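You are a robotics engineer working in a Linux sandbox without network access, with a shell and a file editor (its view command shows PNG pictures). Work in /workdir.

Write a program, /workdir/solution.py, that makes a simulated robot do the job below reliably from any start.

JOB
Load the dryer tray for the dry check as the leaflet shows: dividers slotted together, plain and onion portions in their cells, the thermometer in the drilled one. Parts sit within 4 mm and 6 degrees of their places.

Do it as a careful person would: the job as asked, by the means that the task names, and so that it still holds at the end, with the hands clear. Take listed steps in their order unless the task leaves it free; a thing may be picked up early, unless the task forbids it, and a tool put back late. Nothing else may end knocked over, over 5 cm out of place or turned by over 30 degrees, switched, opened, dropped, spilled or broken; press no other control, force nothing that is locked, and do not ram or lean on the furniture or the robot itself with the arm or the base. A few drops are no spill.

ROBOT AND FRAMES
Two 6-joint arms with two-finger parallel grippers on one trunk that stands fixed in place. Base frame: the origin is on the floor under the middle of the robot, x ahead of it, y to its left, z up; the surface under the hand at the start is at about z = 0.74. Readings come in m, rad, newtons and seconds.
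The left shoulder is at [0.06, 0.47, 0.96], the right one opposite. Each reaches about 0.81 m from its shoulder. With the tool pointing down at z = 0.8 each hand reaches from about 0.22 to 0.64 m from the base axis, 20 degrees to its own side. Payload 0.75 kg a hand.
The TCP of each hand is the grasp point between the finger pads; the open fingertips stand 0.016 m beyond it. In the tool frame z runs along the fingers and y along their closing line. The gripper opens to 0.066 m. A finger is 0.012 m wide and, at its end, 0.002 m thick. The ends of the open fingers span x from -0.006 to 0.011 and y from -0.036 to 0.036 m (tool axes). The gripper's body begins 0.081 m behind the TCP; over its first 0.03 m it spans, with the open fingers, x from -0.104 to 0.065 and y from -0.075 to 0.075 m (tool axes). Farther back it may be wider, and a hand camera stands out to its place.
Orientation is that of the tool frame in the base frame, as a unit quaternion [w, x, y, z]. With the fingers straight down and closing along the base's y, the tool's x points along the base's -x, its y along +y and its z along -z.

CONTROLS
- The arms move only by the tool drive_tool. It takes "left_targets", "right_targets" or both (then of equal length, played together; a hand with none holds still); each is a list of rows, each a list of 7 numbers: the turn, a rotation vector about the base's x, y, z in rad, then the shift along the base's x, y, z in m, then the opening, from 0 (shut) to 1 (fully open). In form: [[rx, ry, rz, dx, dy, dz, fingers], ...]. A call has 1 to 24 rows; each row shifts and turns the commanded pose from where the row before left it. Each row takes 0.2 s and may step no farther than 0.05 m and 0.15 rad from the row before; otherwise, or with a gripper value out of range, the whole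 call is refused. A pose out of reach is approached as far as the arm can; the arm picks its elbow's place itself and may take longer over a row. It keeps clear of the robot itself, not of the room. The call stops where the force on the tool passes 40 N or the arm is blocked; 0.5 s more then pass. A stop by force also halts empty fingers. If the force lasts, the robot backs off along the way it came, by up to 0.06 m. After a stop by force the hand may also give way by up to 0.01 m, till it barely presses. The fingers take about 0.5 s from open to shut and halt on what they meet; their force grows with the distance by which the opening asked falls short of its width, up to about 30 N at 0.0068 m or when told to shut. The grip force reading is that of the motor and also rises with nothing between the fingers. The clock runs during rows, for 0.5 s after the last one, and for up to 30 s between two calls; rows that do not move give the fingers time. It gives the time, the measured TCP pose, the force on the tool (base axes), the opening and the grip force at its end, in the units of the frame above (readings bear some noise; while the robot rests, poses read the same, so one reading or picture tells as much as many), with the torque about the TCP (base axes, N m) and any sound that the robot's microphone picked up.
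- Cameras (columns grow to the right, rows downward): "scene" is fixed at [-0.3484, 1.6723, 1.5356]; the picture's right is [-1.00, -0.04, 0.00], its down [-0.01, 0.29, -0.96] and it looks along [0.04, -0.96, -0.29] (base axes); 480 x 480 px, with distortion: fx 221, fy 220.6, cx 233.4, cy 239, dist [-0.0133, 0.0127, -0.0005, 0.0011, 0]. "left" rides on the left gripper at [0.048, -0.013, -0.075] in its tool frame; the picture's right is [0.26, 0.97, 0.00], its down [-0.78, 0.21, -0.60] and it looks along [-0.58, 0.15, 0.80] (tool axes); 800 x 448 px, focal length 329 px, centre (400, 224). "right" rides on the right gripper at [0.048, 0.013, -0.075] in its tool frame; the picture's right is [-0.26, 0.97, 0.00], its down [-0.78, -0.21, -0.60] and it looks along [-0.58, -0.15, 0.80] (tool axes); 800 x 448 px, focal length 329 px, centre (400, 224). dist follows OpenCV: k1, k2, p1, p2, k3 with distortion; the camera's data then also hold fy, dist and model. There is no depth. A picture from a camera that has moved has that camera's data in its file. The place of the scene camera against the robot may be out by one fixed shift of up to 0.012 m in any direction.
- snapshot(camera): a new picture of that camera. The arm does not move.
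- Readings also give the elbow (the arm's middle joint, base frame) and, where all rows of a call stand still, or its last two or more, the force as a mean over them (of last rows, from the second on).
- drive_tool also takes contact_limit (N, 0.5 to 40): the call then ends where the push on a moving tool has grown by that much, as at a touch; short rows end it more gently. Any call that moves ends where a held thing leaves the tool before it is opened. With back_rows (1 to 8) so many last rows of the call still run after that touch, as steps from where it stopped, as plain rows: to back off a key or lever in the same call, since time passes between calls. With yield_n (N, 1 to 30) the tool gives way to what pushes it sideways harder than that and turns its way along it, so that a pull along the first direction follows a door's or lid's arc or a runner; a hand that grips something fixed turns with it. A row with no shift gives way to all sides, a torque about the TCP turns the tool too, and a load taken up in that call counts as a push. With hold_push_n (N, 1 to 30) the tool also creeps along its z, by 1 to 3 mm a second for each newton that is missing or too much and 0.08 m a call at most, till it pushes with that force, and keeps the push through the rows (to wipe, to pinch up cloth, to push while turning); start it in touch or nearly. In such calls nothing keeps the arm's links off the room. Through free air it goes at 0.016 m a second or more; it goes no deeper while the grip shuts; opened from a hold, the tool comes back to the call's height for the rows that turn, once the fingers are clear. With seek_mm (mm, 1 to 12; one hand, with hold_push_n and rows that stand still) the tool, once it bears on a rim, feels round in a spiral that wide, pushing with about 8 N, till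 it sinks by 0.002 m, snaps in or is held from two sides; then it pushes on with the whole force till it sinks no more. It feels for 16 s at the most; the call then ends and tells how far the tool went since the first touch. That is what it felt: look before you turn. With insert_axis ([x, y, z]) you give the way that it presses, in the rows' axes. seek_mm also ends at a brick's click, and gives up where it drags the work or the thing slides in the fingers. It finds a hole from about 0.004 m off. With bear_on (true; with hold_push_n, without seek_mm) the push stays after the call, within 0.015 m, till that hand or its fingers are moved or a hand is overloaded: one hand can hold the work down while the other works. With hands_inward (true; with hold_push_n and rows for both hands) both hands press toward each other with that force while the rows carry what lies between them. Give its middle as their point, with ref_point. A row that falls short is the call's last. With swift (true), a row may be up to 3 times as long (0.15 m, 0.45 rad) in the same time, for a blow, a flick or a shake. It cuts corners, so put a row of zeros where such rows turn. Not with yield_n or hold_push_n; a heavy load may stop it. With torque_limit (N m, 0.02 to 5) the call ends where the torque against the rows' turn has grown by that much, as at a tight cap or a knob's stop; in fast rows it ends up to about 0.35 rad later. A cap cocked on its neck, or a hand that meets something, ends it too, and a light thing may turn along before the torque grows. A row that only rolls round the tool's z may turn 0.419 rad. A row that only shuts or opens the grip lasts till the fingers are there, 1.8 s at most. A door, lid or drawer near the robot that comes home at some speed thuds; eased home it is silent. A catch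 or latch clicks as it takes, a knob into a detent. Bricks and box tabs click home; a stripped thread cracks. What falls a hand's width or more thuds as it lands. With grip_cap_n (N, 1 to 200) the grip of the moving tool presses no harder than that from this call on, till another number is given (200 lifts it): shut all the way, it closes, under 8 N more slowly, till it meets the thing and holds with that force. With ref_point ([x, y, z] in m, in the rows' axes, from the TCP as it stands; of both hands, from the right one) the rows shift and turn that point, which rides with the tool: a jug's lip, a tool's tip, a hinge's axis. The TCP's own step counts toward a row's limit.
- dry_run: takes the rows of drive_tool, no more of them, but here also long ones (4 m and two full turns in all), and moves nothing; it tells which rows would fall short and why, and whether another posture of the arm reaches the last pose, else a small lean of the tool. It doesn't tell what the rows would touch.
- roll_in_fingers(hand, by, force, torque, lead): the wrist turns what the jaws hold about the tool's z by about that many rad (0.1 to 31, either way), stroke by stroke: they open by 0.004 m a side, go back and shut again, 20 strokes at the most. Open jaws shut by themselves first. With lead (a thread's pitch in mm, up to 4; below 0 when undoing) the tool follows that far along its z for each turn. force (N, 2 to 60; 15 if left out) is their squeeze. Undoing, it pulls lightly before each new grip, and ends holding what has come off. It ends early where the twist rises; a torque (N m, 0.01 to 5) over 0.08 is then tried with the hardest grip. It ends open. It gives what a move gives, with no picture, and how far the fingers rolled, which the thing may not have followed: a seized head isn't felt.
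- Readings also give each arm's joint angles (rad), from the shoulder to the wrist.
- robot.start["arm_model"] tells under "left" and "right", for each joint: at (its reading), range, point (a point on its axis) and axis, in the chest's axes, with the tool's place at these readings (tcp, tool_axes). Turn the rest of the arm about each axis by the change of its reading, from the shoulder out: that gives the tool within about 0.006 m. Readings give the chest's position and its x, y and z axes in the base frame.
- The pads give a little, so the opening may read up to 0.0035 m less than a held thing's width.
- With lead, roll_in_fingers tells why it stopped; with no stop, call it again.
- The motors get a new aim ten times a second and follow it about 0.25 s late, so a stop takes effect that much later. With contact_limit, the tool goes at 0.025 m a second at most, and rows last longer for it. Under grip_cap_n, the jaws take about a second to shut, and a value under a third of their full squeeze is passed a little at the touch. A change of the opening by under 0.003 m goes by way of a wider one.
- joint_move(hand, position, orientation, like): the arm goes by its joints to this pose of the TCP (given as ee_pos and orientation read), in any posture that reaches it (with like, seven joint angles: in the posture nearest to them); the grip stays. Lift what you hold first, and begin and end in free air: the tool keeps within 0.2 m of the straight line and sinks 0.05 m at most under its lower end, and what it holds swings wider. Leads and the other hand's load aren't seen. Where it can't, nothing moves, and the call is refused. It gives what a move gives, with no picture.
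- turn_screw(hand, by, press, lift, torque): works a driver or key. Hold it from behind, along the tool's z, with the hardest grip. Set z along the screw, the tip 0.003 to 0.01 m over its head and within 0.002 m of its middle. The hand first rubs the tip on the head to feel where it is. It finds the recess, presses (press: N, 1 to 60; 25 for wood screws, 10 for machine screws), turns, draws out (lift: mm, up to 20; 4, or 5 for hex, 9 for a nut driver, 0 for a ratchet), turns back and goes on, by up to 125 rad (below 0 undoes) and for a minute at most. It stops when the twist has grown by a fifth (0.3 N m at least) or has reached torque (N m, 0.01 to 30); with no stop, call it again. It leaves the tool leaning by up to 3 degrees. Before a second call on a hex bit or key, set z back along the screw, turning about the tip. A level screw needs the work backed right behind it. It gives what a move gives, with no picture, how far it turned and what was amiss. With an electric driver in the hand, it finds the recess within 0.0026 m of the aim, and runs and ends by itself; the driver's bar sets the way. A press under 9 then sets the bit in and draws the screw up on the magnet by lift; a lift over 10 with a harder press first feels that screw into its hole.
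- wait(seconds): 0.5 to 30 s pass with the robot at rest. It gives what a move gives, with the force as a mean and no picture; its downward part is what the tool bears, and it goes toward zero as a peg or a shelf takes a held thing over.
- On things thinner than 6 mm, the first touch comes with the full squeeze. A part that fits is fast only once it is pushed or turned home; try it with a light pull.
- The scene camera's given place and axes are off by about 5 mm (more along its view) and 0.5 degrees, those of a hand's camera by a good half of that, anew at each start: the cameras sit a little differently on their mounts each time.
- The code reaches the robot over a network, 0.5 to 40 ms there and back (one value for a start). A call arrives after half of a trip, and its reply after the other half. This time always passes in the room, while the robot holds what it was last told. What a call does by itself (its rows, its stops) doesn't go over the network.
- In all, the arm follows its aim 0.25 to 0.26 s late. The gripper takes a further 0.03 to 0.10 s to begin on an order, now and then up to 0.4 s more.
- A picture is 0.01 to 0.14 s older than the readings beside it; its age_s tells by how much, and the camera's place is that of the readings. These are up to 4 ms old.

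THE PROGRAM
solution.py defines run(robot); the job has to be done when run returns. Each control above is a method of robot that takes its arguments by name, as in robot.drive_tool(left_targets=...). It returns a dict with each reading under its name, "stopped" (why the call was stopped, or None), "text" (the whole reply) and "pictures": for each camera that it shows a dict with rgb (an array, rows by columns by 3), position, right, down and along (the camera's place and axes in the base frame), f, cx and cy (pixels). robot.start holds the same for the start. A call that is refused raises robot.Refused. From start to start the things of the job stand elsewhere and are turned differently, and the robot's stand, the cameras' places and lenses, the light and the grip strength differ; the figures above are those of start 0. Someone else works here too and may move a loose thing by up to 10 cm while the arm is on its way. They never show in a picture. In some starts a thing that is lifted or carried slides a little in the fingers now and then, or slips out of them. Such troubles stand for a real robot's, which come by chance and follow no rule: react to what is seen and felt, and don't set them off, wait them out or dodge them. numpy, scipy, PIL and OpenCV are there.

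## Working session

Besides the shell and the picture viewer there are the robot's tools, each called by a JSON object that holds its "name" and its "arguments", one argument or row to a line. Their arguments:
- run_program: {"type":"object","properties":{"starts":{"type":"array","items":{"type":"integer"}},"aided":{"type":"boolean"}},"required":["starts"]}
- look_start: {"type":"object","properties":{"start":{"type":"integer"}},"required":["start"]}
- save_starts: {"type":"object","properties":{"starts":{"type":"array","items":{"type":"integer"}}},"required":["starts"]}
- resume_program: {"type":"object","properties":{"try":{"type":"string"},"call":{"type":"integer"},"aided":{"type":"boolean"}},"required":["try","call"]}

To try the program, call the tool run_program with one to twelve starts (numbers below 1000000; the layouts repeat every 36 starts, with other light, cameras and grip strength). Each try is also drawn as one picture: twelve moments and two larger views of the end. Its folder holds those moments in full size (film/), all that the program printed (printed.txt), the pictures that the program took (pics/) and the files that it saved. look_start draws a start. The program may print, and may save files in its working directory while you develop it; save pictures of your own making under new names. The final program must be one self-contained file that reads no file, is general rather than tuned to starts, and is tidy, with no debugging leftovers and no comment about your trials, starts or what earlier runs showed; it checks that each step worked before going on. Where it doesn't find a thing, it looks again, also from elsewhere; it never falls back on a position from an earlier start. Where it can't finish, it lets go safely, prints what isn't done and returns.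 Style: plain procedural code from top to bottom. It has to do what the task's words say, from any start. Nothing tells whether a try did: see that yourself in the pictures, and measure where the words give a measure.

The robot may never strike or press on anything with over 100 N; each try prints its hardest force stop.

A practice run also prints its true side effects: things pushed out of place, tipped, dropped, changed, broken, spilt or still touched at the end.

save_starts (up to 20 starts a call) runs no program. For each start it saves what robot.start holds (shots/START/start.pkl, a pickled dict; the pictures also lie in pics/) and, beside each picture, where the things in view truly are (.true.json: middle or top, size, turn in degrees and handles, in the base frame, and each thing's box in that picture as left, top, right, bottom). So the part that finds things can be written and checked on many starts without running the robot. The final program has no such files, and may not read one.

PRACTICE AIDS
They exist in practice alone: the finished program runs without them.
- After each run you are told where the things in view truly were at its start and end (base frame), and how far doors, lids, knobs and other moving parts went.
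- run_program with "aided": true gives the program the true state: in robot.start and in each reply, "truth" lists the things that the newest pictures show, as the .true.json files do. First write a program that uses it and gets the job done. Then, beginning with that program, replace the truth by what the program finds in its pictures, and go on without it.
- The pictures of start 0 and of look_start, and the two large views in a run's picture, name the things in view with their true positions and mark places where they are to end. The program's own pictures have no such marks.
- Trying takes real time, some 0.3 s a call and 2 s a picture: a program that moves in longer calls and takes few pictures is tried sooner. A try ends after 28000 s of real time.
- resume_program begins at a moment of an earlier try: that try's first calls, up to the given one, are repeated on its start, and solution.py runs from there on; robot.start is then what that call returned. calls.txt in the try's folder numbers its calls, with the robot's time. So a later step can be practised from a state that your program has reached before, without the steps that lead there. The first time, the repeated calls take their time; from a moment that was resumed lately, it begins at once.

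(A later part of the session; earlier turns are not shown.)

View /workdir/v/m.png

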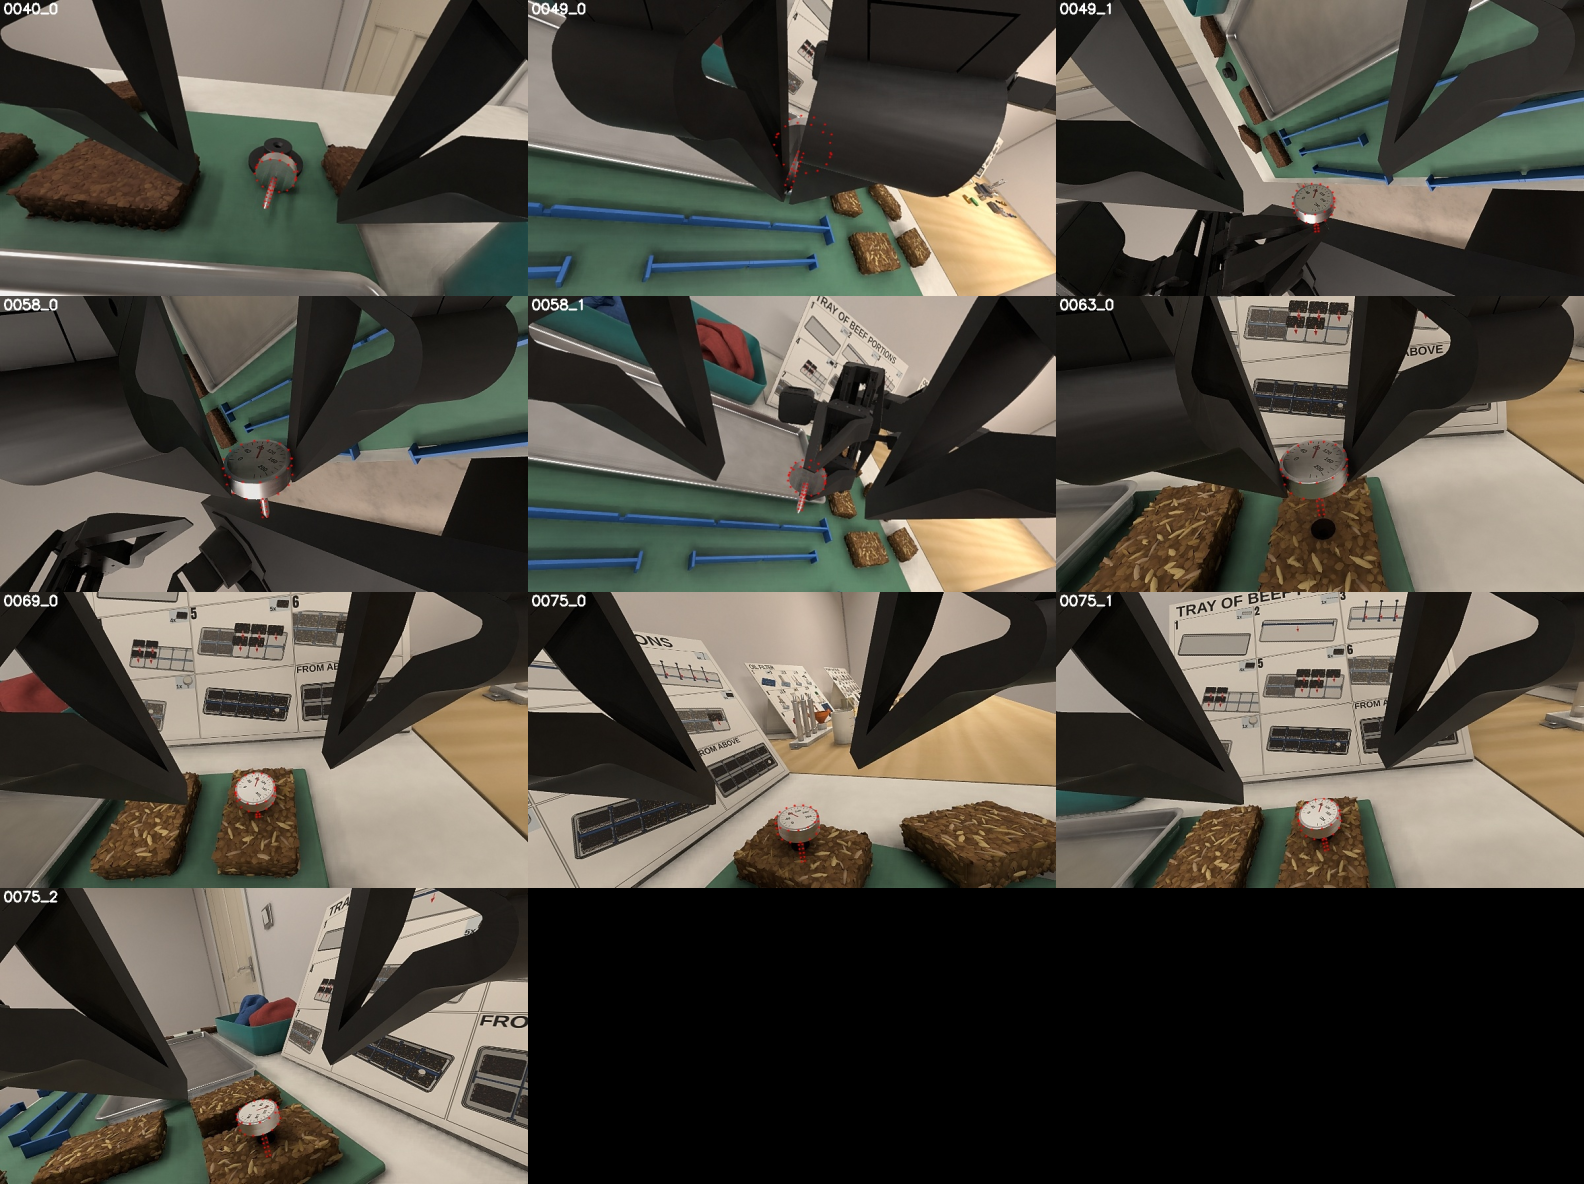

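```bash
cd /workdir && ls && wc -l src/*.py && cat build.sh && cat src/a_base.py src/b_arm.py src/c_things.py
```

```text
all2.sh
an1.py
an2.py
an3.py
build.sh
col1.py
ed.py
exp1.py
exp2.py
fg1.py
fg2.py
fg3.py
fg4.py
fit1.py
fit2.py
fit7.txt
fr1.py
fr2.py
fr3.py
fr4.py
fr5.py
geo.py
j1.py
j2.py
j3.py
k2.py
kin.py
lib0.py
mm.py
mont.py
nt.sh
o1.py
o10.py
o11.py
o12.py
o13.py
o14.py
o15.py
o2.py
o3.py
o4.py
o5.py
o6.py
o7.py
o8.py
o9.py
off.py
ov.py
pics
plot.py
q1.py
q2.py
q3.py
q4.py
q5.py
rp.py
runs
shots
solution.py
src
src_bak1
start0
sv.py
tab.py
tab2.py
tab3.py
v
vis0.py
    73 src/a_base.py
   210 src/b_arm.py
   101 src/c_things.py
   262 src/d_see.py
   125 src/e_find.py
   152 src/ef_thermo.py
   195 src/f_plan.py
   172 src/g_look.py
   243 src/h_handle.py
   156 src/k_job.py
    25 src/t_div.py
    35 src/t_job.py
     7 src/t_leaf.py
    25 src/t_m2.py
    18 src/t_m3.py
    23 src/t_motion.py
    12 src/t_survey.py
    21 src/t_th.py
    19 src/t_trim.py
    81 src/z_dev.py
  1955 total
#!/bin/sh
# build.sh test_file : library parts + dev harness + test
cd /workdir/src && cat $(ls [a-s]_*.py ef_*.py | sort) z_dev.py "$@" > ../solution.py && python -c "import ast;ast.parse(open('/workdir/solution.py').read())"
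"""Load the dryer tray: dividers, portions and thermometer, in the leaflet's order."""
import itertools
from types import SimpleNamespace

import cv2
import numpy as np
from scipy.spatial.transform import Rotation

HANDS = ("left", "right")
UP = np.array([0.0, 0.0, 1.0])


class Trouble(Exception):
    """A step has failed."""


# ------------------------------------------------------------------ geometry

def turn(vector):
    return Rotation.from_rotvec(vector).as_matrix()


def turn_of(matrix):
    return Rotation.from_matrix(matrix).as_rotvec()


def frame(rotation, position):
    pose = np.eye(4)
    pose[:3, :3], pose[:3, 3] = rotation, position
    return pose


def shift(x=0.0, y=0.0, z=0.0):
    return frame(np.eye(3), (x, y, z))


def about(axis, angle):
    """A turn about the x (0), y (1) or z (2) axis, as a pose."""
    pose, i, j = np.eye(4), (axis + 1) % 3, (axis + 2) % 3
    pose[i, i] = pose[j, j] = np.cos(angle)
    pose[j, i], pose[i, j] = np.sin(angle), -np.sin(angle)
    return pose


def flat(x, y, z, yaw):
    return shift(x, y, z) @ about(2, yaw)


def yaw_of(pose):
    return np.arctan2(pose[1, 0], pose[0, 0])


def inverse(pose):
    return frame(pose[:3, :3].T, -pose[:3, :3].T @ pose[:3, 3])


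def place_of(pose, points):
    return np.asarray(points) @ pose[:3, :3].T + pose[:3, 3]


def nudged(pose, step):
    """The pose after a shift and a turn about its own origin, both in outer axes."""
    return frame(turn(step[3:]) @ pose[:3, :3], pose[:3, 3] + step[:3])


def step_between(a, b):
    return np.r_[b[:3, 3] - a[:3, 3], turn_of(b[:3, :3] @ a[:3, :3].T)]


def unit(vector):
    return vector / np.linalg.norm(vector, axis=-1, keepdims=True)


# ------------------------------------------------------------------ the arms

SHOULDER = (0.06, 0.47, 0.96)
ELBOW_OFFSET, UPPER_ARM, FOREARM, HAND_LENGTH = 0.0595, 0.3, 0.3, 0.2
JOINT_LOW = np.array([-2.0, -1.0, 0.5, -2.2, 0.25, -2.95])
JOINT_HIGH = np.array([2.0, 1.19, 2.6, 2.2, 2.1, 2.95])
STIFFNESS = np.array([43.0, 133.0, 227.0, 25.0, 85.0, 14.0])
FULL_OPENING = 0.066


def new_arm(name, start):
    """An arm's state. Offsets, base and mount are refined from its camera's pictures."""
    side = 1 if name == "left" else -1
    arm = SimpleNamespace(name=name, side=side, offsets=np.zeros(6), fingers=1.0,
                          base=shift(SHOULDER[0], side * SHOULDER[1], SHOULDER[2]),
                          play=np.zeros(6))
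    arm.given_base = arm.base.copy()
    read_arm(arm, start)
    picture = start["pictures"][name]
    axes = np.array([picture["right"], picture["down"], picture["along"]]).T
    arm.mount = inverse(tool_pose(arm)) @ frame(turn(turn_of(axes)), picture["position"])
    arm.given_mount = arm.mount.copy()
    arm.focal, arm.centre = picture["f"], np.array([picture["cx"], picture["cy"]]) - 0.5
    return arm


def chain(side, base, q):
    """The tool's pose, and each joint's axis and a point on it."""
    pose, axes, points = base, [], []
    links = (None, None, shift(ELBOW_OFFSET, 0, UPPER_ARM), shift(0, 0, FOREARM), None, None)
    for angle, axis, link in zip(q, (2, 1, 1, 2, 1, 2), links):
        sign = -side if axis == 2 else 1
        pose = (pose if link is None else pose @ link) @ about(axis, sign * angle)
        axes.append(sign * pose[:3, axis])
        points.append(pose[:3, 3])
    return pose @ shift(0, 0, HAND_LENGTH), np.array(axes), np.array(points)


def tool_pose(arm, q=None):
    """Where the tool truly is at these joint readings."""
    return chain(arm.side, arm.base, (arm.q if q is None else q) + arm.offsets)[0]


def joints_for(arm, poses):
    """The joint readings that put the tool at a pose (or at each of many), or as near as the arm stretches."""
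    local = np.moveaxis(inverse(arm.base) @ poses, (-2, -1), (0, 1))
    x, y, z = local[:3, 3] - HAND_LENGTH * local[:3, 2]
    chord, out = np.hypot(ELBOW_OFFSET, UPPER_ARM), np.hypot(x, y)
    crank, heading = np.arctan2(ELBOW_OFFSET, UPPER_ARM), np.arctan2(y, x)
    bend = np.arccos(np.clip((out**2 + z**2 - chord**2 - FOREARM**2) / (2 * chord * FOREARM), -1, 1))
    shoulder = np.arctan2(out, z) - crank - np.arctan2(FOREARM * np.sin(bend), chord + FOREARM * np.cos(bend))
    pitch = shoulder + bend + crank
    ahead = np.cos(heading) * local[0] + np.sin(heading) * local[1]
    across = np.cos(heading) * local[1] - np.sin(heading) * local[0]
    under, along = np.cos(pitch) * ahead - np.sin(pitch) * local[2], np.sin(pitch) * ahead + np.cos(pitch) * local[2]
    return np.stack([-arm.side * heading, shoulder, bend + crank, -arm.side * np.arctan2(across[2], under[2]),
                     np.arccos(np.clip(along[2], -1, 1)), -arm.side * np.arctan2(along[1], -along[0])],
                    axis=-1) - arm.offsets


def joint_margin(arm, poses):
    """How far the joints stay from their limits at a pose (or at each of many); below zero it is out of reach."""
    q = joints_for(arm, poses)
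    return np.minimum(q - JOINT_LOW, JOINT_HIGH - q).min(axis=-1)


def read_arm(arm, reply):
    q = np.delete(reply[arm.name + "_joint angles"], 2)
    pose, axes, points = chain(arm.side, arm.given_base, q)
    levers = np.cross(axes, pose[:3, 3] - points).T
    miss = reply[arm.name + "_ee_pos"] - pose[:3, 3]
    arm.q = q + levers.T @ np.linalg.solve(levers @ levers.T + 0.05 * np.eye(3), miss)
    arm.width = reply[arm.name + "_grip_width"]
    arm.force = np.array(reply[arm.name + "_force"])
    arm.torques = np.r_[np.cross(axes[:3], points[4] - points[:3]) @ arm.force,
                        axes[3:] @ reply[arm.name + "_ft_torque"]]


def half_play(q):
    """Half of the stretch over which friction holds each joint while its command moves."""
    stretch = UPPER_ARM * np.sin(q[1] + 0.2) + FOREARM * np.sin(q[1] + q[2])
    return np.array([0.0028, 0.0085 + 0.023 * stretch, 0.0075, 0.002, 0.0033, 0.0038])


def sag(q):
    """How far the joints rest from their commands, friction apart."""
    return np.array([0, 0.018 + half_play(q)[1], -0.017, 0, 0.002, 0])


def commands_along(arm, path):
    """Joint commands that make the joints follow the path: each reversal first takes up the play."""
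    play, last = np.clip(arm.play, -1, 1), arm.q
    commands = [last + arm.play * half_play(last) - sag(last)]
    for q in path:
        moving = np.abs(q - last) > 0.0009
        play = np.where(moving, np.sign(q - last), play)
        if len(commands) == 1 and len(path) > 1 and np.abs(play - arm.play).max() > 0.5:
            commands.append(last + play * half_play(last) - sag(last))
        last = np.where(moving, q, last)
        commands.append(last + play * half_play(last) - sag(last))
    return commands, play


def rows_for(arm, commands, fingers):
    poses = [chain(arm.side, arm.given_base, q)[0] for q in commands]
    steps = [step_between(a, b) for a, b in zip(poses, poses[1:])]
    return [[*map(float, step[3:]), *map(float, step[:3]), float(fingers)] for step in steps]


def split_long(rows):
    """Cut rows that step too far into equal parts, for all hands alike."""
    count = max(map(len, rows.values()))
    rows = {hand: [[0.0] * 6 + r[0][6:]] * (count - len(r)) + r for hand, r in rows.items()}
    result = {hand: [] for hand in rows}
    for i in range(count):
        parts = 1 + int(max(max(np.linalg.norm(r[i][:3]) / 0.149, np.linalg.norm(r[i][3:6]) / 0.049)
                            for r in rows.values()))
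        for hand, r in rows.items():
            result[hand] += [[value / parts for value in r[i][:6]] + r[i][6:]] * parts
    return result


def drive(w, rows, **options):
    """Play rows of any number and read the arms. A call that is stopped is a trouble."""
    for first in range(0, max(map(len, rows.values())), 24):
        reply = w.robot.drive_tool(**{hand + "_targets": r[first:first + 24] for hand, r in rows.items()}, **options)
        for arm in w.arms.values():
            read_arm(arm, reply)
        if reply["stopped"]:
            for arm in (w.arms[hand] for hand in rows):
                arm.play = np.clip(([0, 0.8, 0.2, 0, 0, 0] - arm.torques) / STIFFNESS / half_play(arm.q), -1, 1)
            raise Trouble("a move was stopped: " + reply["stopped"])


def follow(w, paths, rest=1, touching=False):
    """Drive the hands along joint paths of equal length; what a touching hand falls short by stays as a push."""
    plans = {hand: commands_along(w.arms[hand], path) for hand, path in paths.items()}
    drive(w, split_long({hand: rows_for(w.arms[hand], commands + commands[-1:] * rest, w.arms[hand].fingers)
                         for hand, (commands, _) in plans.items()}))
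    for hand, (_, play) in plans.items():
        arm = w.arms[hand]
        short = paths[hand][-1] - arm.q
        blocked = touching & (np.abs(short) > 0.004)
        arm.play = play + blocked * short / half_play(arm.q)


def without_reversal(arm, q):
    """Joints near q that spare the shoulder a small reversal, whose play would spoil a fine move."""
    back = arm.q[1] - q[1]
    if not 0 < back * np.clip(arm.play[1], -1, 1) < 0.012:
        return q
    pose, axes, points = chain(arm.side, arm.base, q + arm.offsets)
    effect = (np.c_[np.cross(axes, pose[:3, 3] - points), axes] * [1, 1, 0.3, 0.1, 0.1, 0.1]).T
    others = np.linalg.lstsq(np.delete(effect, 1, axis=1), -back * effect[:, 1], rcond=None)[0]
    return q + np.insert(others, 1, back)


def line(w, goals, pace=0.03, rest=1, touching=False):
    """Move the tools in straight lines to their goals, by `pace` metres a row."""
    starts = {hand: tool_pose(w.arms[hand]) for hand in goals}
    steps = {hand: step_between(starts[hand], goal) for hand, goal in goals.items()}
    count = 1 + int(max(max(np.linalg.norm(s[:3]), np.linalg.norm(s[3:]) / 4) for s in steps.values()) / pace)
    paths = {}
    for hand in goals:
        arm = w.arms[hand]
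        path = joints_for(arm, np.array([nudged(starts[hand], steps[hand] * (i + 1) / count) for i in range(count)]))
        path = np.clip(np.unwrap([arm.q, *path], axis=0)[1:], JOINT_LOW - 0.1, JOINT_HIGH + [0.1, 0.02, 0.1, 0.1, 0.1, 0.1])
        paths[hand] = [without_reversal(arm, q) for q in path] if pace < 0.015 else path
    follow(w, paths, rest, touching)


def miss_of(w, goals):
    return max((goal[:3, 3] - tool_pose(w.arms[hand])[:3, 3] for hand, goal in goals.items()), key=np.linalg.norm)


def raised(goals, height):
    return {hand: shift(z=height) @ goal for hand, goal in goals.items()}


def settle(w, goals, tolerance=0.0009, touching=False, axes=2):
    """Move to the goals slowly, and again while the tools stand beside them."""
    for _ in range(5):
        line(w, goals, 0.008, touching=touching)
        if np.abs(miss_of(w, goals)[:axes]).max() < tolerance:
            break


def travel(w, goals, arch=0.04, pace=0.04):
    """Move the tools in arches through free air; the wrists turn as their joints allow."""
    ends = {hand: joints_for(w.arms[hand], goal) for hand, goal in goals.items()}
    starts = {hand: tool_pose(w.arms[hand]) for hand in goals}
    count = 1 + int(max(max(np.linalg.norm(goals[hand][:3, 3] - starts[hand][:3, 3]),
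                            np.abs(ends[hand] - w.arms[hand].q).max() / 3) for hand in goals) / pace)
    paths = {hand: [] for hand in goals}
    for (hand, goal), i in itertools.product(goals.items(), range(count)):
        arm, part = w.arms[hand], (i + 1) / count
        q = arm.q + part * (ends[hand] - arm.q)
        pose = tool_pose(arm, q)
        pose[:3, 3] = starts[hand][:3, 3] + part * (goal[:3, 3] - starts[hand][:3, 3])
        pose[2, 3] += min(arch, 0.02 * (i + 1), 0.02 * (count - 1 - i))
        paths[hand].append(joints_for(arm, pose) if joint_margin(arm, pose) > -0.02 else q)
    follow(w, paths, rest=2)


def set_fingers(w, hands, width):
    for hand in hands:
        w.arms[hand].fingers = min(width / FULL_OPENING, 1.0)
    drive(w, {hand: [[0.0] * 6 + [w.arms[hand].fingers]] for hand in hands})


# ------------------------------------------------------------------ the things

TABLE_TOP, BOARD_TOP, TRAY_FLOOR = 0.740, 0.748, 0.751
PITCH, NOTCH = 0.0984, 0.005
NOTCHES = PITCH * np.array([-1.5, -0.5, 0.5, 1.5])


def block(length, width, height, x=0.0, z=0.0, y=0.0):
    """A box as its lowest and highest corner."""
    half = np.array([length, width, height]) / 2
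    return np.array([[x, y, z] - half, [x, y, z] + half])


def divider_blocks(length, foot, notches, notched_side):
    """A strip with a foot at each end and notches of half its height."""
    inner = length / 2 - 0.003
    cuts = [-inner] + [x + side * NOTCH / 2 for x in notches for side in (-1, 1)] + [inner]
    return ([block(2 * inner, 0.003, 0.008, z=-0.004 * notched_side)]
            + [block(b - a, 0.003, 0.008, (a + b) / 2, 0.004 * notched_side) for a, b in zip(cuts[::2], cuts[1::2])]
            + [block(0.003, foot, 0.016, end * (inner + 0.0015)) for end in (-1, 1)])


def kind(size, blocks, colour, ground=None, rounding=0.0, rough=0.0002, spacing=0.008, solids=None):
    """A kind of thing: the rounded blocks that make its outline, its colour, the colour behind its edges,
    their roughness, and the solids that it fills."""
    return SimpleNamespace(size=np.array(size), blocks=blocks, colour=colour, ground=ground, rounding=rounding,
                           rough=rough, spacing=spacing, solids=np.array(blocks if solids is None else solids))


TRAY_SOLIDS = ([block(0.5, 0.19, 0.003, z=-0.009)] + [block(0.52, 0.006, 0.02, y=y) for y in (-0.0985, 0.0985)]
               + [block(0.006, 0.2, 0.02, x=x) for x in (-0.2565, 0.2565)])
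KINDS = {
    "board": kind((0.9, 0.375, 0.008), [block(0.9, 0.375, 0.008)], "green", "grey", rough=0.0005),
    "tray": kind((0.52, 0.204, 0.021), [block(0.5168, 0.2006, 0.0001, z=0.0089)], "grey", "green", 0.0012, 0.0005,
                 solids=TRAY_SOLIDS),
    "long": kind((0.498, 0.04, 0.016), divider_blocks(0.498, 0.04, NOTCHES, 1), "blue", spacing=0.0035),
    "cross": kind((0.183, 0.016, 0.016), divider_blocks(0.183, 0.016, [0.0], -1), "blue", spacing=0.0025),
    "portion": kind((0.09, 0.058, 0.022), [block(0.0803, 0.0484, 0.015, z=0.0005)], "brown", None, 0.0038,
                    0.0008, 0.003, [block(0.088, 0.056, 0.022)]),
    "thermometer": kind((0.03, 0.03, 0.073), [], "steel", solids=[block(0.027, 0.027, 0.009),
                                                                  block(0.003, 0.003, 0.032, z=-0.0205)]),
    "stand": kind((0.044, 0.044, 0.026), [], "dark", solids=[block(0.04, 0.04, 0.006, z=-0.01), block(0.019, 0.019, 0.026)]),
    "fingers": kind((0, 0, 0), [], "dark", rough=0.00005),
}
FINGER_EDGES = np.array([[[0.00884, -0.00069, 0.016], [0.01634, 0.01418, -0.02]],
                         [[0.00233, -0.00215, 0.016], [-0.01402, 0.00236, -0.03]]])
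FINGER_HULLS = [[(0.0068, 0, 0.017), (0.0068, 0.002, 0.017), (-0.005, 0, 0.017), (0.021, 0.021, -0.038),
                 (0.018, 0, -0.038), (-0.02, 0.001, -0.06), (-0.02, 0.026, -0.06)],
                [(x, y, z) for x, z in ((0.015, -0.035), (0.027, -0.047), (0.03, -0.06), (0, -0.07))
                 for y in (0.001, 0.023)]]
CORNERS = np.array(list(itertools.product((-0.5, 0.5), repeat=3)))


def new_thing(name, pose, hand=None):
    """A thing's pose is in the base frame or, while a hand holds it, in that hand's tool frame."""
    return SimpleNamespace(name=name, sort=name, kind=KINDS[name], pose=pose, hand=hand, in_tray=False,
                           shown=0, seen=0.0, ends_seen=0.0, sighting=0.0, handled=0, inspected=True, tolerance=0.003)


def surroundings(w):
    """The bin and the leaflet that stand behind the board, as boxes with their poses."""
    board = flat(*w.board.pose[:2, 3], TABLE_TOP, yaw_of(w.board.pose) % np.pi - np.pi / 2)
    return [(board, block(0.3, 0.44, 0.16, x=0.38, y=0.07)), (board, block(0.24, 0.36, 0.28, x=0.38, y=0.07)),
            (board, block(0.3, 0.48, 0.7, x=0.37, y=-0.39))]


def move_to(w, thing, pose):
    """Note a thing's new pose; the tray takes its contents along."""
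    if thing.name == "tray":
        for other in w.things:
            if other.in_tray:
                other.pose = pose @ inverse(thing.pose) @ other.pose
    thing.pose = pose


def where(w, thing):
    return thing.pose if thing.hand is None else tool_pose(w.arms[thing.hand]) @ thing.pose


def over_tray(w, x, y):
    return (np.abs(place_of(inverse(w.tray.pose), (x, y, 0))[:2]) < w.tray.kind.size[:2] / 2).all()


def resting(w, name, x, y, yaw):
    """The pose of a thing that lies in the tray, on the board, on the table or aslant across the board's edge."""
    size, board = KINDS[name].size, w.board.pose
    if over_tray(w, x, y):
        return flat(x, y, TRAY_FLOOR + size[2] / 2, yaw)
    beyond = np.abs(place_of(inverse(board), (x, y, 0))[:2]) - w.board.kind.size[:2] / 2
    axis = int(beyond.argmax())
    outward = board[:3, axis] * np.sign(board[:2, axis] @ ((x, y) - board[:2, 3]))
    extent = np.abs(outward @ about(2, yaw)[:3, :2]) @ size[:2] / 2
    if beyond[axis] <= 0:
        return flat(x, y, BOARD_TOP + size[2] / 2, yaw)
    if beyond[axis] >= extent:
        return flat(x, y, TABLE_TOP + size[2] / 2, yaw)
    slope = (BOARD_TOP - TABLE_TOP) / (beyond[axis] + extent)
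    return nudged(flat(x, y, TABLE_TOP + slope * extent + size[2] / 2, yaw),
                  np.r_[0, 0, 0, np.cross(UP, outward) * min(slope, 0.25)])
```

```bash
cd /workdir && cat src/d_see.py
```

```text
# ------------------------------------------------------------------ pictures

def ramp(value, zero, one):
    return np.clip((value - zero) / (one - zero), 0, 1)


def white_balance(pictures):
    """Gains that give the green board its known colour."""
    pixels = np.vstack([rgb[::4, ::4].reshape(-1, 3) for rgb in pictures]) + 4.0
    tints = np.log(pixels[:, [0, 2]] / pixels[:, [1]])
    centre = np.array([-0.38, -0.16])
    for radius in (0.2, 0.15, 0.1, 0.1):
        board = (np.linalg.norm(tints - centre, axis=1) < radius) & (pixels[:, 1] > 50)
        centre = np.median(tints[board], axis=0)
    red, blue = np.exp([-0.36, -0.12] - centre)
    return np.float32([red, 1, blue]) * np.float32(104 / np.median(pixels[board, 1]))


def colour_maps(rgb, gains):
    """How surely each pixel has each of the colours that matter here, from 0 to 255."""
    smooth = (cv2.GaussianBlur(np.float32(rgb), (0, 0), 0.7) + 4) * gains
    red, blue = np.log(smooth[..., 0] / smooth[..., 1]), np.log(smooth[..., 2] / smooth[..., 1])
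    bright, plain = smooth.max(axis=2), ramp(np.hypot(red, blue), 0.22, 0.12)
    maps = {"blue": ramp(blue, 0.14, 0.32) * ramp(red, -0.05, -0.25),
            "green": ramp(red, -0.1, -0.24) * ramp(blue, 0.04, -0.04) * ramp(red, -0.85, -0.65) * ramp(bright, 18, 28),
            "brown": ramp(red, 0.0, 0.1) * ramp(red - blue, 0.22, 0.38),
            "grey": plain * ramp(bright, 55, 75),
            "dark": ramp(bright, 68, 52)}
    return {name: np.uint8(255 * value) for name, value in maps.items()}


def pixels_of(arm, camera, points):
    """Where points of the base frame lie in the picture, and their depths."""
    local = place_of(inverse(camera), points)
    return arm.centre + arm.focal * local[:, :2] / np.maximum(local[:, 2:], 1e-3), local[:, 2]


def sample(image, pixels):
    grid = np.float32(pixels.reshape(len(pixels), -1, 2))
    values = cv2.remap(image, grid, None, cv2.INTER_LINEAR)
    return np.float32(values).reshape(pixels.shape[:-1] + image.shape[2:])


SURVEYING = np.array([0.0005] * 3 + [0.0018] * 3)
WORKING = np.array([0.0005, 0.0005, 0.0012, 0.004, 0.004, 0.002])
WATCHING = np.array([0.0025] * 3 + [0.007] * 3)


def look(w, hand, doubt=WORKING):
    """Take a picture with a hand's camera, and note how the arms stood and how doubtful its pose is."""
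    rgb = np.ascontiguousarray(w.robot.snapshot(camera=hand)["pictures"][hand]["rgb"])
    return SimpleNamespace(arm=w.arms[hand], rgb=rgb, colours=None, doubt=doubt, slack=np.zeros(6),
                           stances=[(arm, arm.q, arm.width) for arm in w.arms.values()], width=w.arms[hand].width)


def colours_of(view):
    if view.colours is None:
        view.colours = colour_maps(view.rgb, view.arm.gains)
    return view.colours


def joints_in(view, arm):
    return next(q for other, q, _ in view.stances if other is arm)


def tool_in(view, arm):
    return nudged(tool_pose(arm, joints_in(view, arm)), view.slack * (arm is view.arm))


def camera_in(view):
    return tool_in(view, view.arm) @ view.arm.mount


def pose_in(w, view, thing):
    return thing.pose if thing.hand is None else tool_in(view, w.arms[thing.hand]) @ thing.pose


def clear_of_fingers(view):
    """A mask of the pixels that the fingers of both hands leave free."""
    mask, camera = np.full(view.rgb.shape[:2], 255, np.uint8), camera_in(view)
    for (arm, _, width), hull, side in itertools.product(view.stances, FINGER_HULLS, (-1, 1)):
        points = place_of(tool_in(view, arm), (np.array(hull) + (0, width / 2, 0)) * (1, side, 1))
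        pixels, depths = pixels_of(view.arm, camera, points)
        if arm is view.arm or depths.min() > 0.02:
            cv2.fillConvexPoly(mask, cv2.convexHull(np.int32(np.clip(pixels, -3000, 3000))), 0)
    return cv2.erode(mask, np.ones((9, 9), np.uint8), borderType=cv2.BORDER_CONSTANT, borderValue=0)


# ------------------------------------------------------------------ fitting outlines to pictures

def block_outline(corners, eye, spacing):
    """Points on a box's outline as seen from the eye, each with its outward and its lengthwise direction."""
    rows, facing = [np.zeros((0, 9))], np.array([eye < corners[0], eye > corners[1]])
    for along, a, b in itertools.product(range(3), (0, 1), (0, 1)):
        i, j = (along + 1) % 3, (along + 2) % 3
        if facing[a, i] != facing[b, j]:
            count = max(1, int((corners[1, along] - corners[0, along]) / spacing))
            edge = np.zeros((count, 9))
            edge[:, along] = np.linspace(*corners[:, along], 2 * count + 1)[1::2]
            edge[:, [i, j, 3 + i, 3 + j, 6 + along]] = corners[a, i], corners[b, j], 2 * a - 1, 2 * b - 1, 1
            rows.append(edge)
    return np.vstack(rows)


def finger_outline(width):
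    rows = []
    for side, (edge, front) in itertools.product((-1, 1), zip(FINGER_EDGES, (1, -1))):
        tip, root = (edge + (0, width / 2, 0)) * (1, side, 1)
        rows += [np.r_[tip + part * (root - tip), front, 0, 0, unit(root - tip)] for part in np.linspace(0.2, 1, 25)]
    return np.array(rows)


def hidden_by(thing, pose, eye, points, alike):
    """Which sight lines meet the thing before the points or, if it is coloured alike, anywhere."""
    start = place_of(inverse(pose), eye)
    rays = place_of(inverse(pose), points) - start
    cuts = (thing.kind.solids[:, :, None] - start) / np.where(np.abs(rays) < 1e-9, 1e-9, rays)
    enter, leave = cuts.min(axis=1).max(axis=2), cuts.max(axis=1).min(axis=2)
    return ((enter < leave) & (leave > 0) & ((enter < 1) | alike)).any(axis=0)


def find_edges(view, inside, outside, pixels, normals, reach):
    """Search across the expected outline for the change of colour. Returns its offsets and how clear it is."""
    steps = np.arange(-reach - 4, reach + 5)
    across = pixels[:, None] + steps[:, None] * normals[:, None]
    within, without = sample(inside, across), sample(outside, across)
    at = np.arange(4, len(steps) - 4)
    clarity = np.minimum((within[:, at - 1] + within[:, at - 2]) / 2,
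                         (without[:, at + 2] + without[:, at + 3] + without[:, at + 4]) / 3) / 255
    clarity *= 1 - 0.4 * (steps[at] / reach) ** 2
    offsets = np.float64(steps[at][clarity.argmax(axis=1)])
    for _ in range(2):
        profile = sample(view.rgb, pixels[:, None] + (offsets[:, None] + np.linspace(-2.5, 2.5, 11))[..., None]
                         * normals[:, None])
        ground = profile[:, -2:].mean(axis=1, keepdims=True)
        contrast = profile[:, :2].mean(axis=1, keepdims=True) - ground
        share = ((profile - ground) * contrast).sum(axis=2) / ((contrast**2).sum(axis=2) + 1e-6)
        offsets += (np.clip(share, 0, 1).sum(axis=1) - 5.5) / 2
    return offsets, clarity.max(axis=1)


def measure(w, view, thing, free_pixels, doubt):
    """Compare a thing's expected outline with a picture, searching as far as `doubt` metres from it."""
    arm, camera, pose, shape = view.arm, camera_in(view), pose_in(w, view, thing), thing.kind
    eye = camera[:3, 3]
    if thing.name == "fingers":
        outline = finger_outline(view.width)
    else:
        outline = np.vstack([block_outline(b, place_of(inverse(pose), eye), shape.spacing) for b in shape.blocks])
    points, ends = place_of(pose, outline[:, :3]), np.abs(outline[:, 0]) > shape.size[0] / 2 - 0.006
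    planes = unit(np.cross(points - eye, outline[:, 6:] @ pose[:3, :3].T))
    planes *= np.sign((planes * (outline[:, 3:6] @ pose[:3, :3].T)).sum(axis=1))[:, None]
    points += shape.rounding * planes
    pixels, depths = pixels_of(arm, camera, points)
    keep = (depths > 0.03) & (depths < 0.6) & (np.abs(pixels - arm.centre) < arm.centre - 5).all(axis=1)
    if thing.name != "fingers" and keep.any():
        keep[keep] = sample(free_pixels, pixels[keep]) > 250
        apart = np.unique(np.round(np.c_[pixels / 4, planes]), axis=0, return_index=True)[1]
        keep &= np.isin(np.arange(len(keep)), apart)
        beside = points + planes * 3 * depths[:, None] / arm.focal
        for other in w.things:
            if keep.any() and other.name != "board" and not (other is thing and thing.name == "portion"):
                keep[keep] = ~hidden_by(other, pose_in(w, view, other), eye, beside[keep],
                                        other.kind.colour == shape.colour != "grey")
    if keep.sum() < 3:
        return None
    points, pixels, depths, planes = points[keep], pixels[keep], depths[keep], planes[keep]
    slant = planes @ camera[:3, :2]
    scale = depths * np.linalg.norm(slant, axis=1) / arm.focal
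    colours = colours_of(view)
    outside = colours[shape.ground] if shape.ground else 255 - colours[shape.colour]
    reach = int(np.clip(doubt / np.median(scale), 3, 45))
    offsets, clarity = find_edges(view, colours[shape.colour], outside, pixels, unit(slant), reach)
    return SimpleNamespace(view=view, thing=thing, clear=clarity > 0.4, gaps=offsets * scale,
                           slopes=np.c_[planes, np.cross(points, planes)], ends=ends[keep],
                           noise=np.hypot(np.hypot(0.4 * scale, shape.rough), (reach - 3) * scale / 5),
                           pixels=pixels, normals=unit(slant), scale=scale)  # dev


def twists(pose, axes=None):
    """Shifts and turns about a pose's origin, along the given axes, as twists about the base's origin."""
    axes = np.eye(3) if axes is None else axes
    return np.block([[axes, np.cross(pose[:3, 3], axes.T).T], [np.zeros((3, 3)), axes]])


def arm_twists(view, arm):
    """How the tool moves with the arm's joint offsets and with its base."""
    _, axes, points = chain(arm.side, arm.base, joints_in(view, arm) + arm.offsets)
    return np.hstack([np.c_[np.cross(points, axes), axes].T, twists(arm.base)])


ARM_DOUBT = np.r_[0.02, 0.02, 0.02, 0.05, 0.02, 0.03, [0.003] * 3, [0.012] * 3, [0.0025] * 3, [0.003] * 3]


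def gap_slopes(w, found, columns, size):
    """How a measured outline moves against its camera with each unknown."""
    view, thing, result = found.view, found.thing, np.zeros((6, size))
    for hand, sign in ((view.arm.name, -1), (thing.hand, 1)):
        if hand == view.arm.name:
            result[:, columns[id(view)]] += sign * twists(tool_in(view, view.arm))
        if hand in columns:
            result[:, columns[hand][:12]] += sign * arm_twists(view, w.arms[hand])
    if view.arm.name in columns:
        result[:, columns[view.arm.name][12:]] -= twists(camera_in(view), tool_in(view, view.arm)[:3, :3])
    if thing.in_tray and id(w.tray) in columns:
        result[:, columns[id(w.tray)]] += twists(w.tray.pose)
    if id(thing) in columns:
        axes = None if thing.hand is None else tool_in(view, w.arms[thing.hand])[:3, :3]
        result[:, columns[id(thing)]] += twists(pose_in(w, view, thing), axes)
    return result


def fit(w, views, loose, fixed=(), doubts=(0.008, 0.005, 0.003, 0.001, 0.001), calibrate=False, unseen=None):
    """Move the loose things, given as (thing, doubt of its pose), till their outlines match the pictures.

    Each picture's camera pose gives a little, held by the fixed things; with `calibrate`, so do the arms'
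    offsets, bases and camera mounts. Each thing's `shown` becomes the number of its outline's points in view,
    `seen` the share of them that match, and `ends_seen` the share that is found at its ends.
    """
    things = [thing for thing, _ in loose if thing is not unseen] + [thing for thing in fixed if thing.name != "thermometer"]
    arms = list(w.arms.values()) if calibrate else []
    priors = ([(id(thing), doubt) for thing, doubt in loose] + [(arm.name, ARM_DOUBT) for arm in arms]
              + [(id(view), view.doubt) for view in views])
    ends = np.cumsum([len(doubt) for _, doubt in priors])
    columns = {key: np.arange(end - len(doubt), end) for (key, doubt), end in zip(priors, ends)}
    stiffness = 1 / np.concatenate([doubt for _, doubt in priors]) ** 2
    strain = np.concatenate([np.zeros(6 * len(loose))]
                            + [np.r_[arm.offsets, step_between(arm.given_base, arm.base),
                                     step_between(arm.given_mount, arm.mount)] for arm in arms]
                            + [view.slack for view in views])
    for doubt in doubts:
        masks = [clear_of_fingers(view) for view in views]
        measured = [measure(w, view, thing, mask, doubt) for view, mask in zip(views, masks) for thing in things
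                    if thing.name != "fingers" or thing.hand == view.arm.name]
        measured = [found for found in measured if found is not None]
        slopes = [gap_slopes(w, found, columns, ends[-1]) for found in measured]
        change = np.zeros(ends[-1])
        for _ in range(4):
            information, pull = np.diag(stiffness), -stiffness * strain
            for found, slope in zip(measured, slopes):
                misses = (found.gaps - found.slopes @ (slope @ change)) / found.noise
                weights = found.clear / (1 + (misses / 2) ** 2) ** 2 / found.noise**2 / max(3, found.clear.sum() / 12)
                information += slope.T @ ((found.slopes.T * weights) @ found.slopes) @ slope
                pull += slope.T @ (found.slopes.T @ (weights * found.gaps))
            change = np.linalg.solve(information, pull)
        strain += change
        for thing, _ in loose:
            move_to(w, thing, nudged(thing.pose, change[columns[id(thing)]]))
        for arm in arms:
            offsets, base, mount = change[columns[arm.name]].reshape(3, 6)
            arm.offsets, arm.base, arm.mount = arm.offsets + offsets, nudged(arm.base, base), nudged(arm.mount, mount)
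        for view in views:
            view.slack = view.slack + change[columns[id(view)]]
    for thing in things:
        own = [(found.clear, np.abs(found.gaps) < 2.5 * found.noise, found.ends)
               for found in measured if found.thing is thing]
        clear, near, ends = np.hstack([np.zeros((3, 0), bool), *own])
        thing.shown, thing.seen = len(clear), (clear & near).sum() / (5 + len(clear))
        thing.ends_seen = (2 + (clear & ends).sum()) / (3 + ends.sum())
    w.measured = measured  # dev
```

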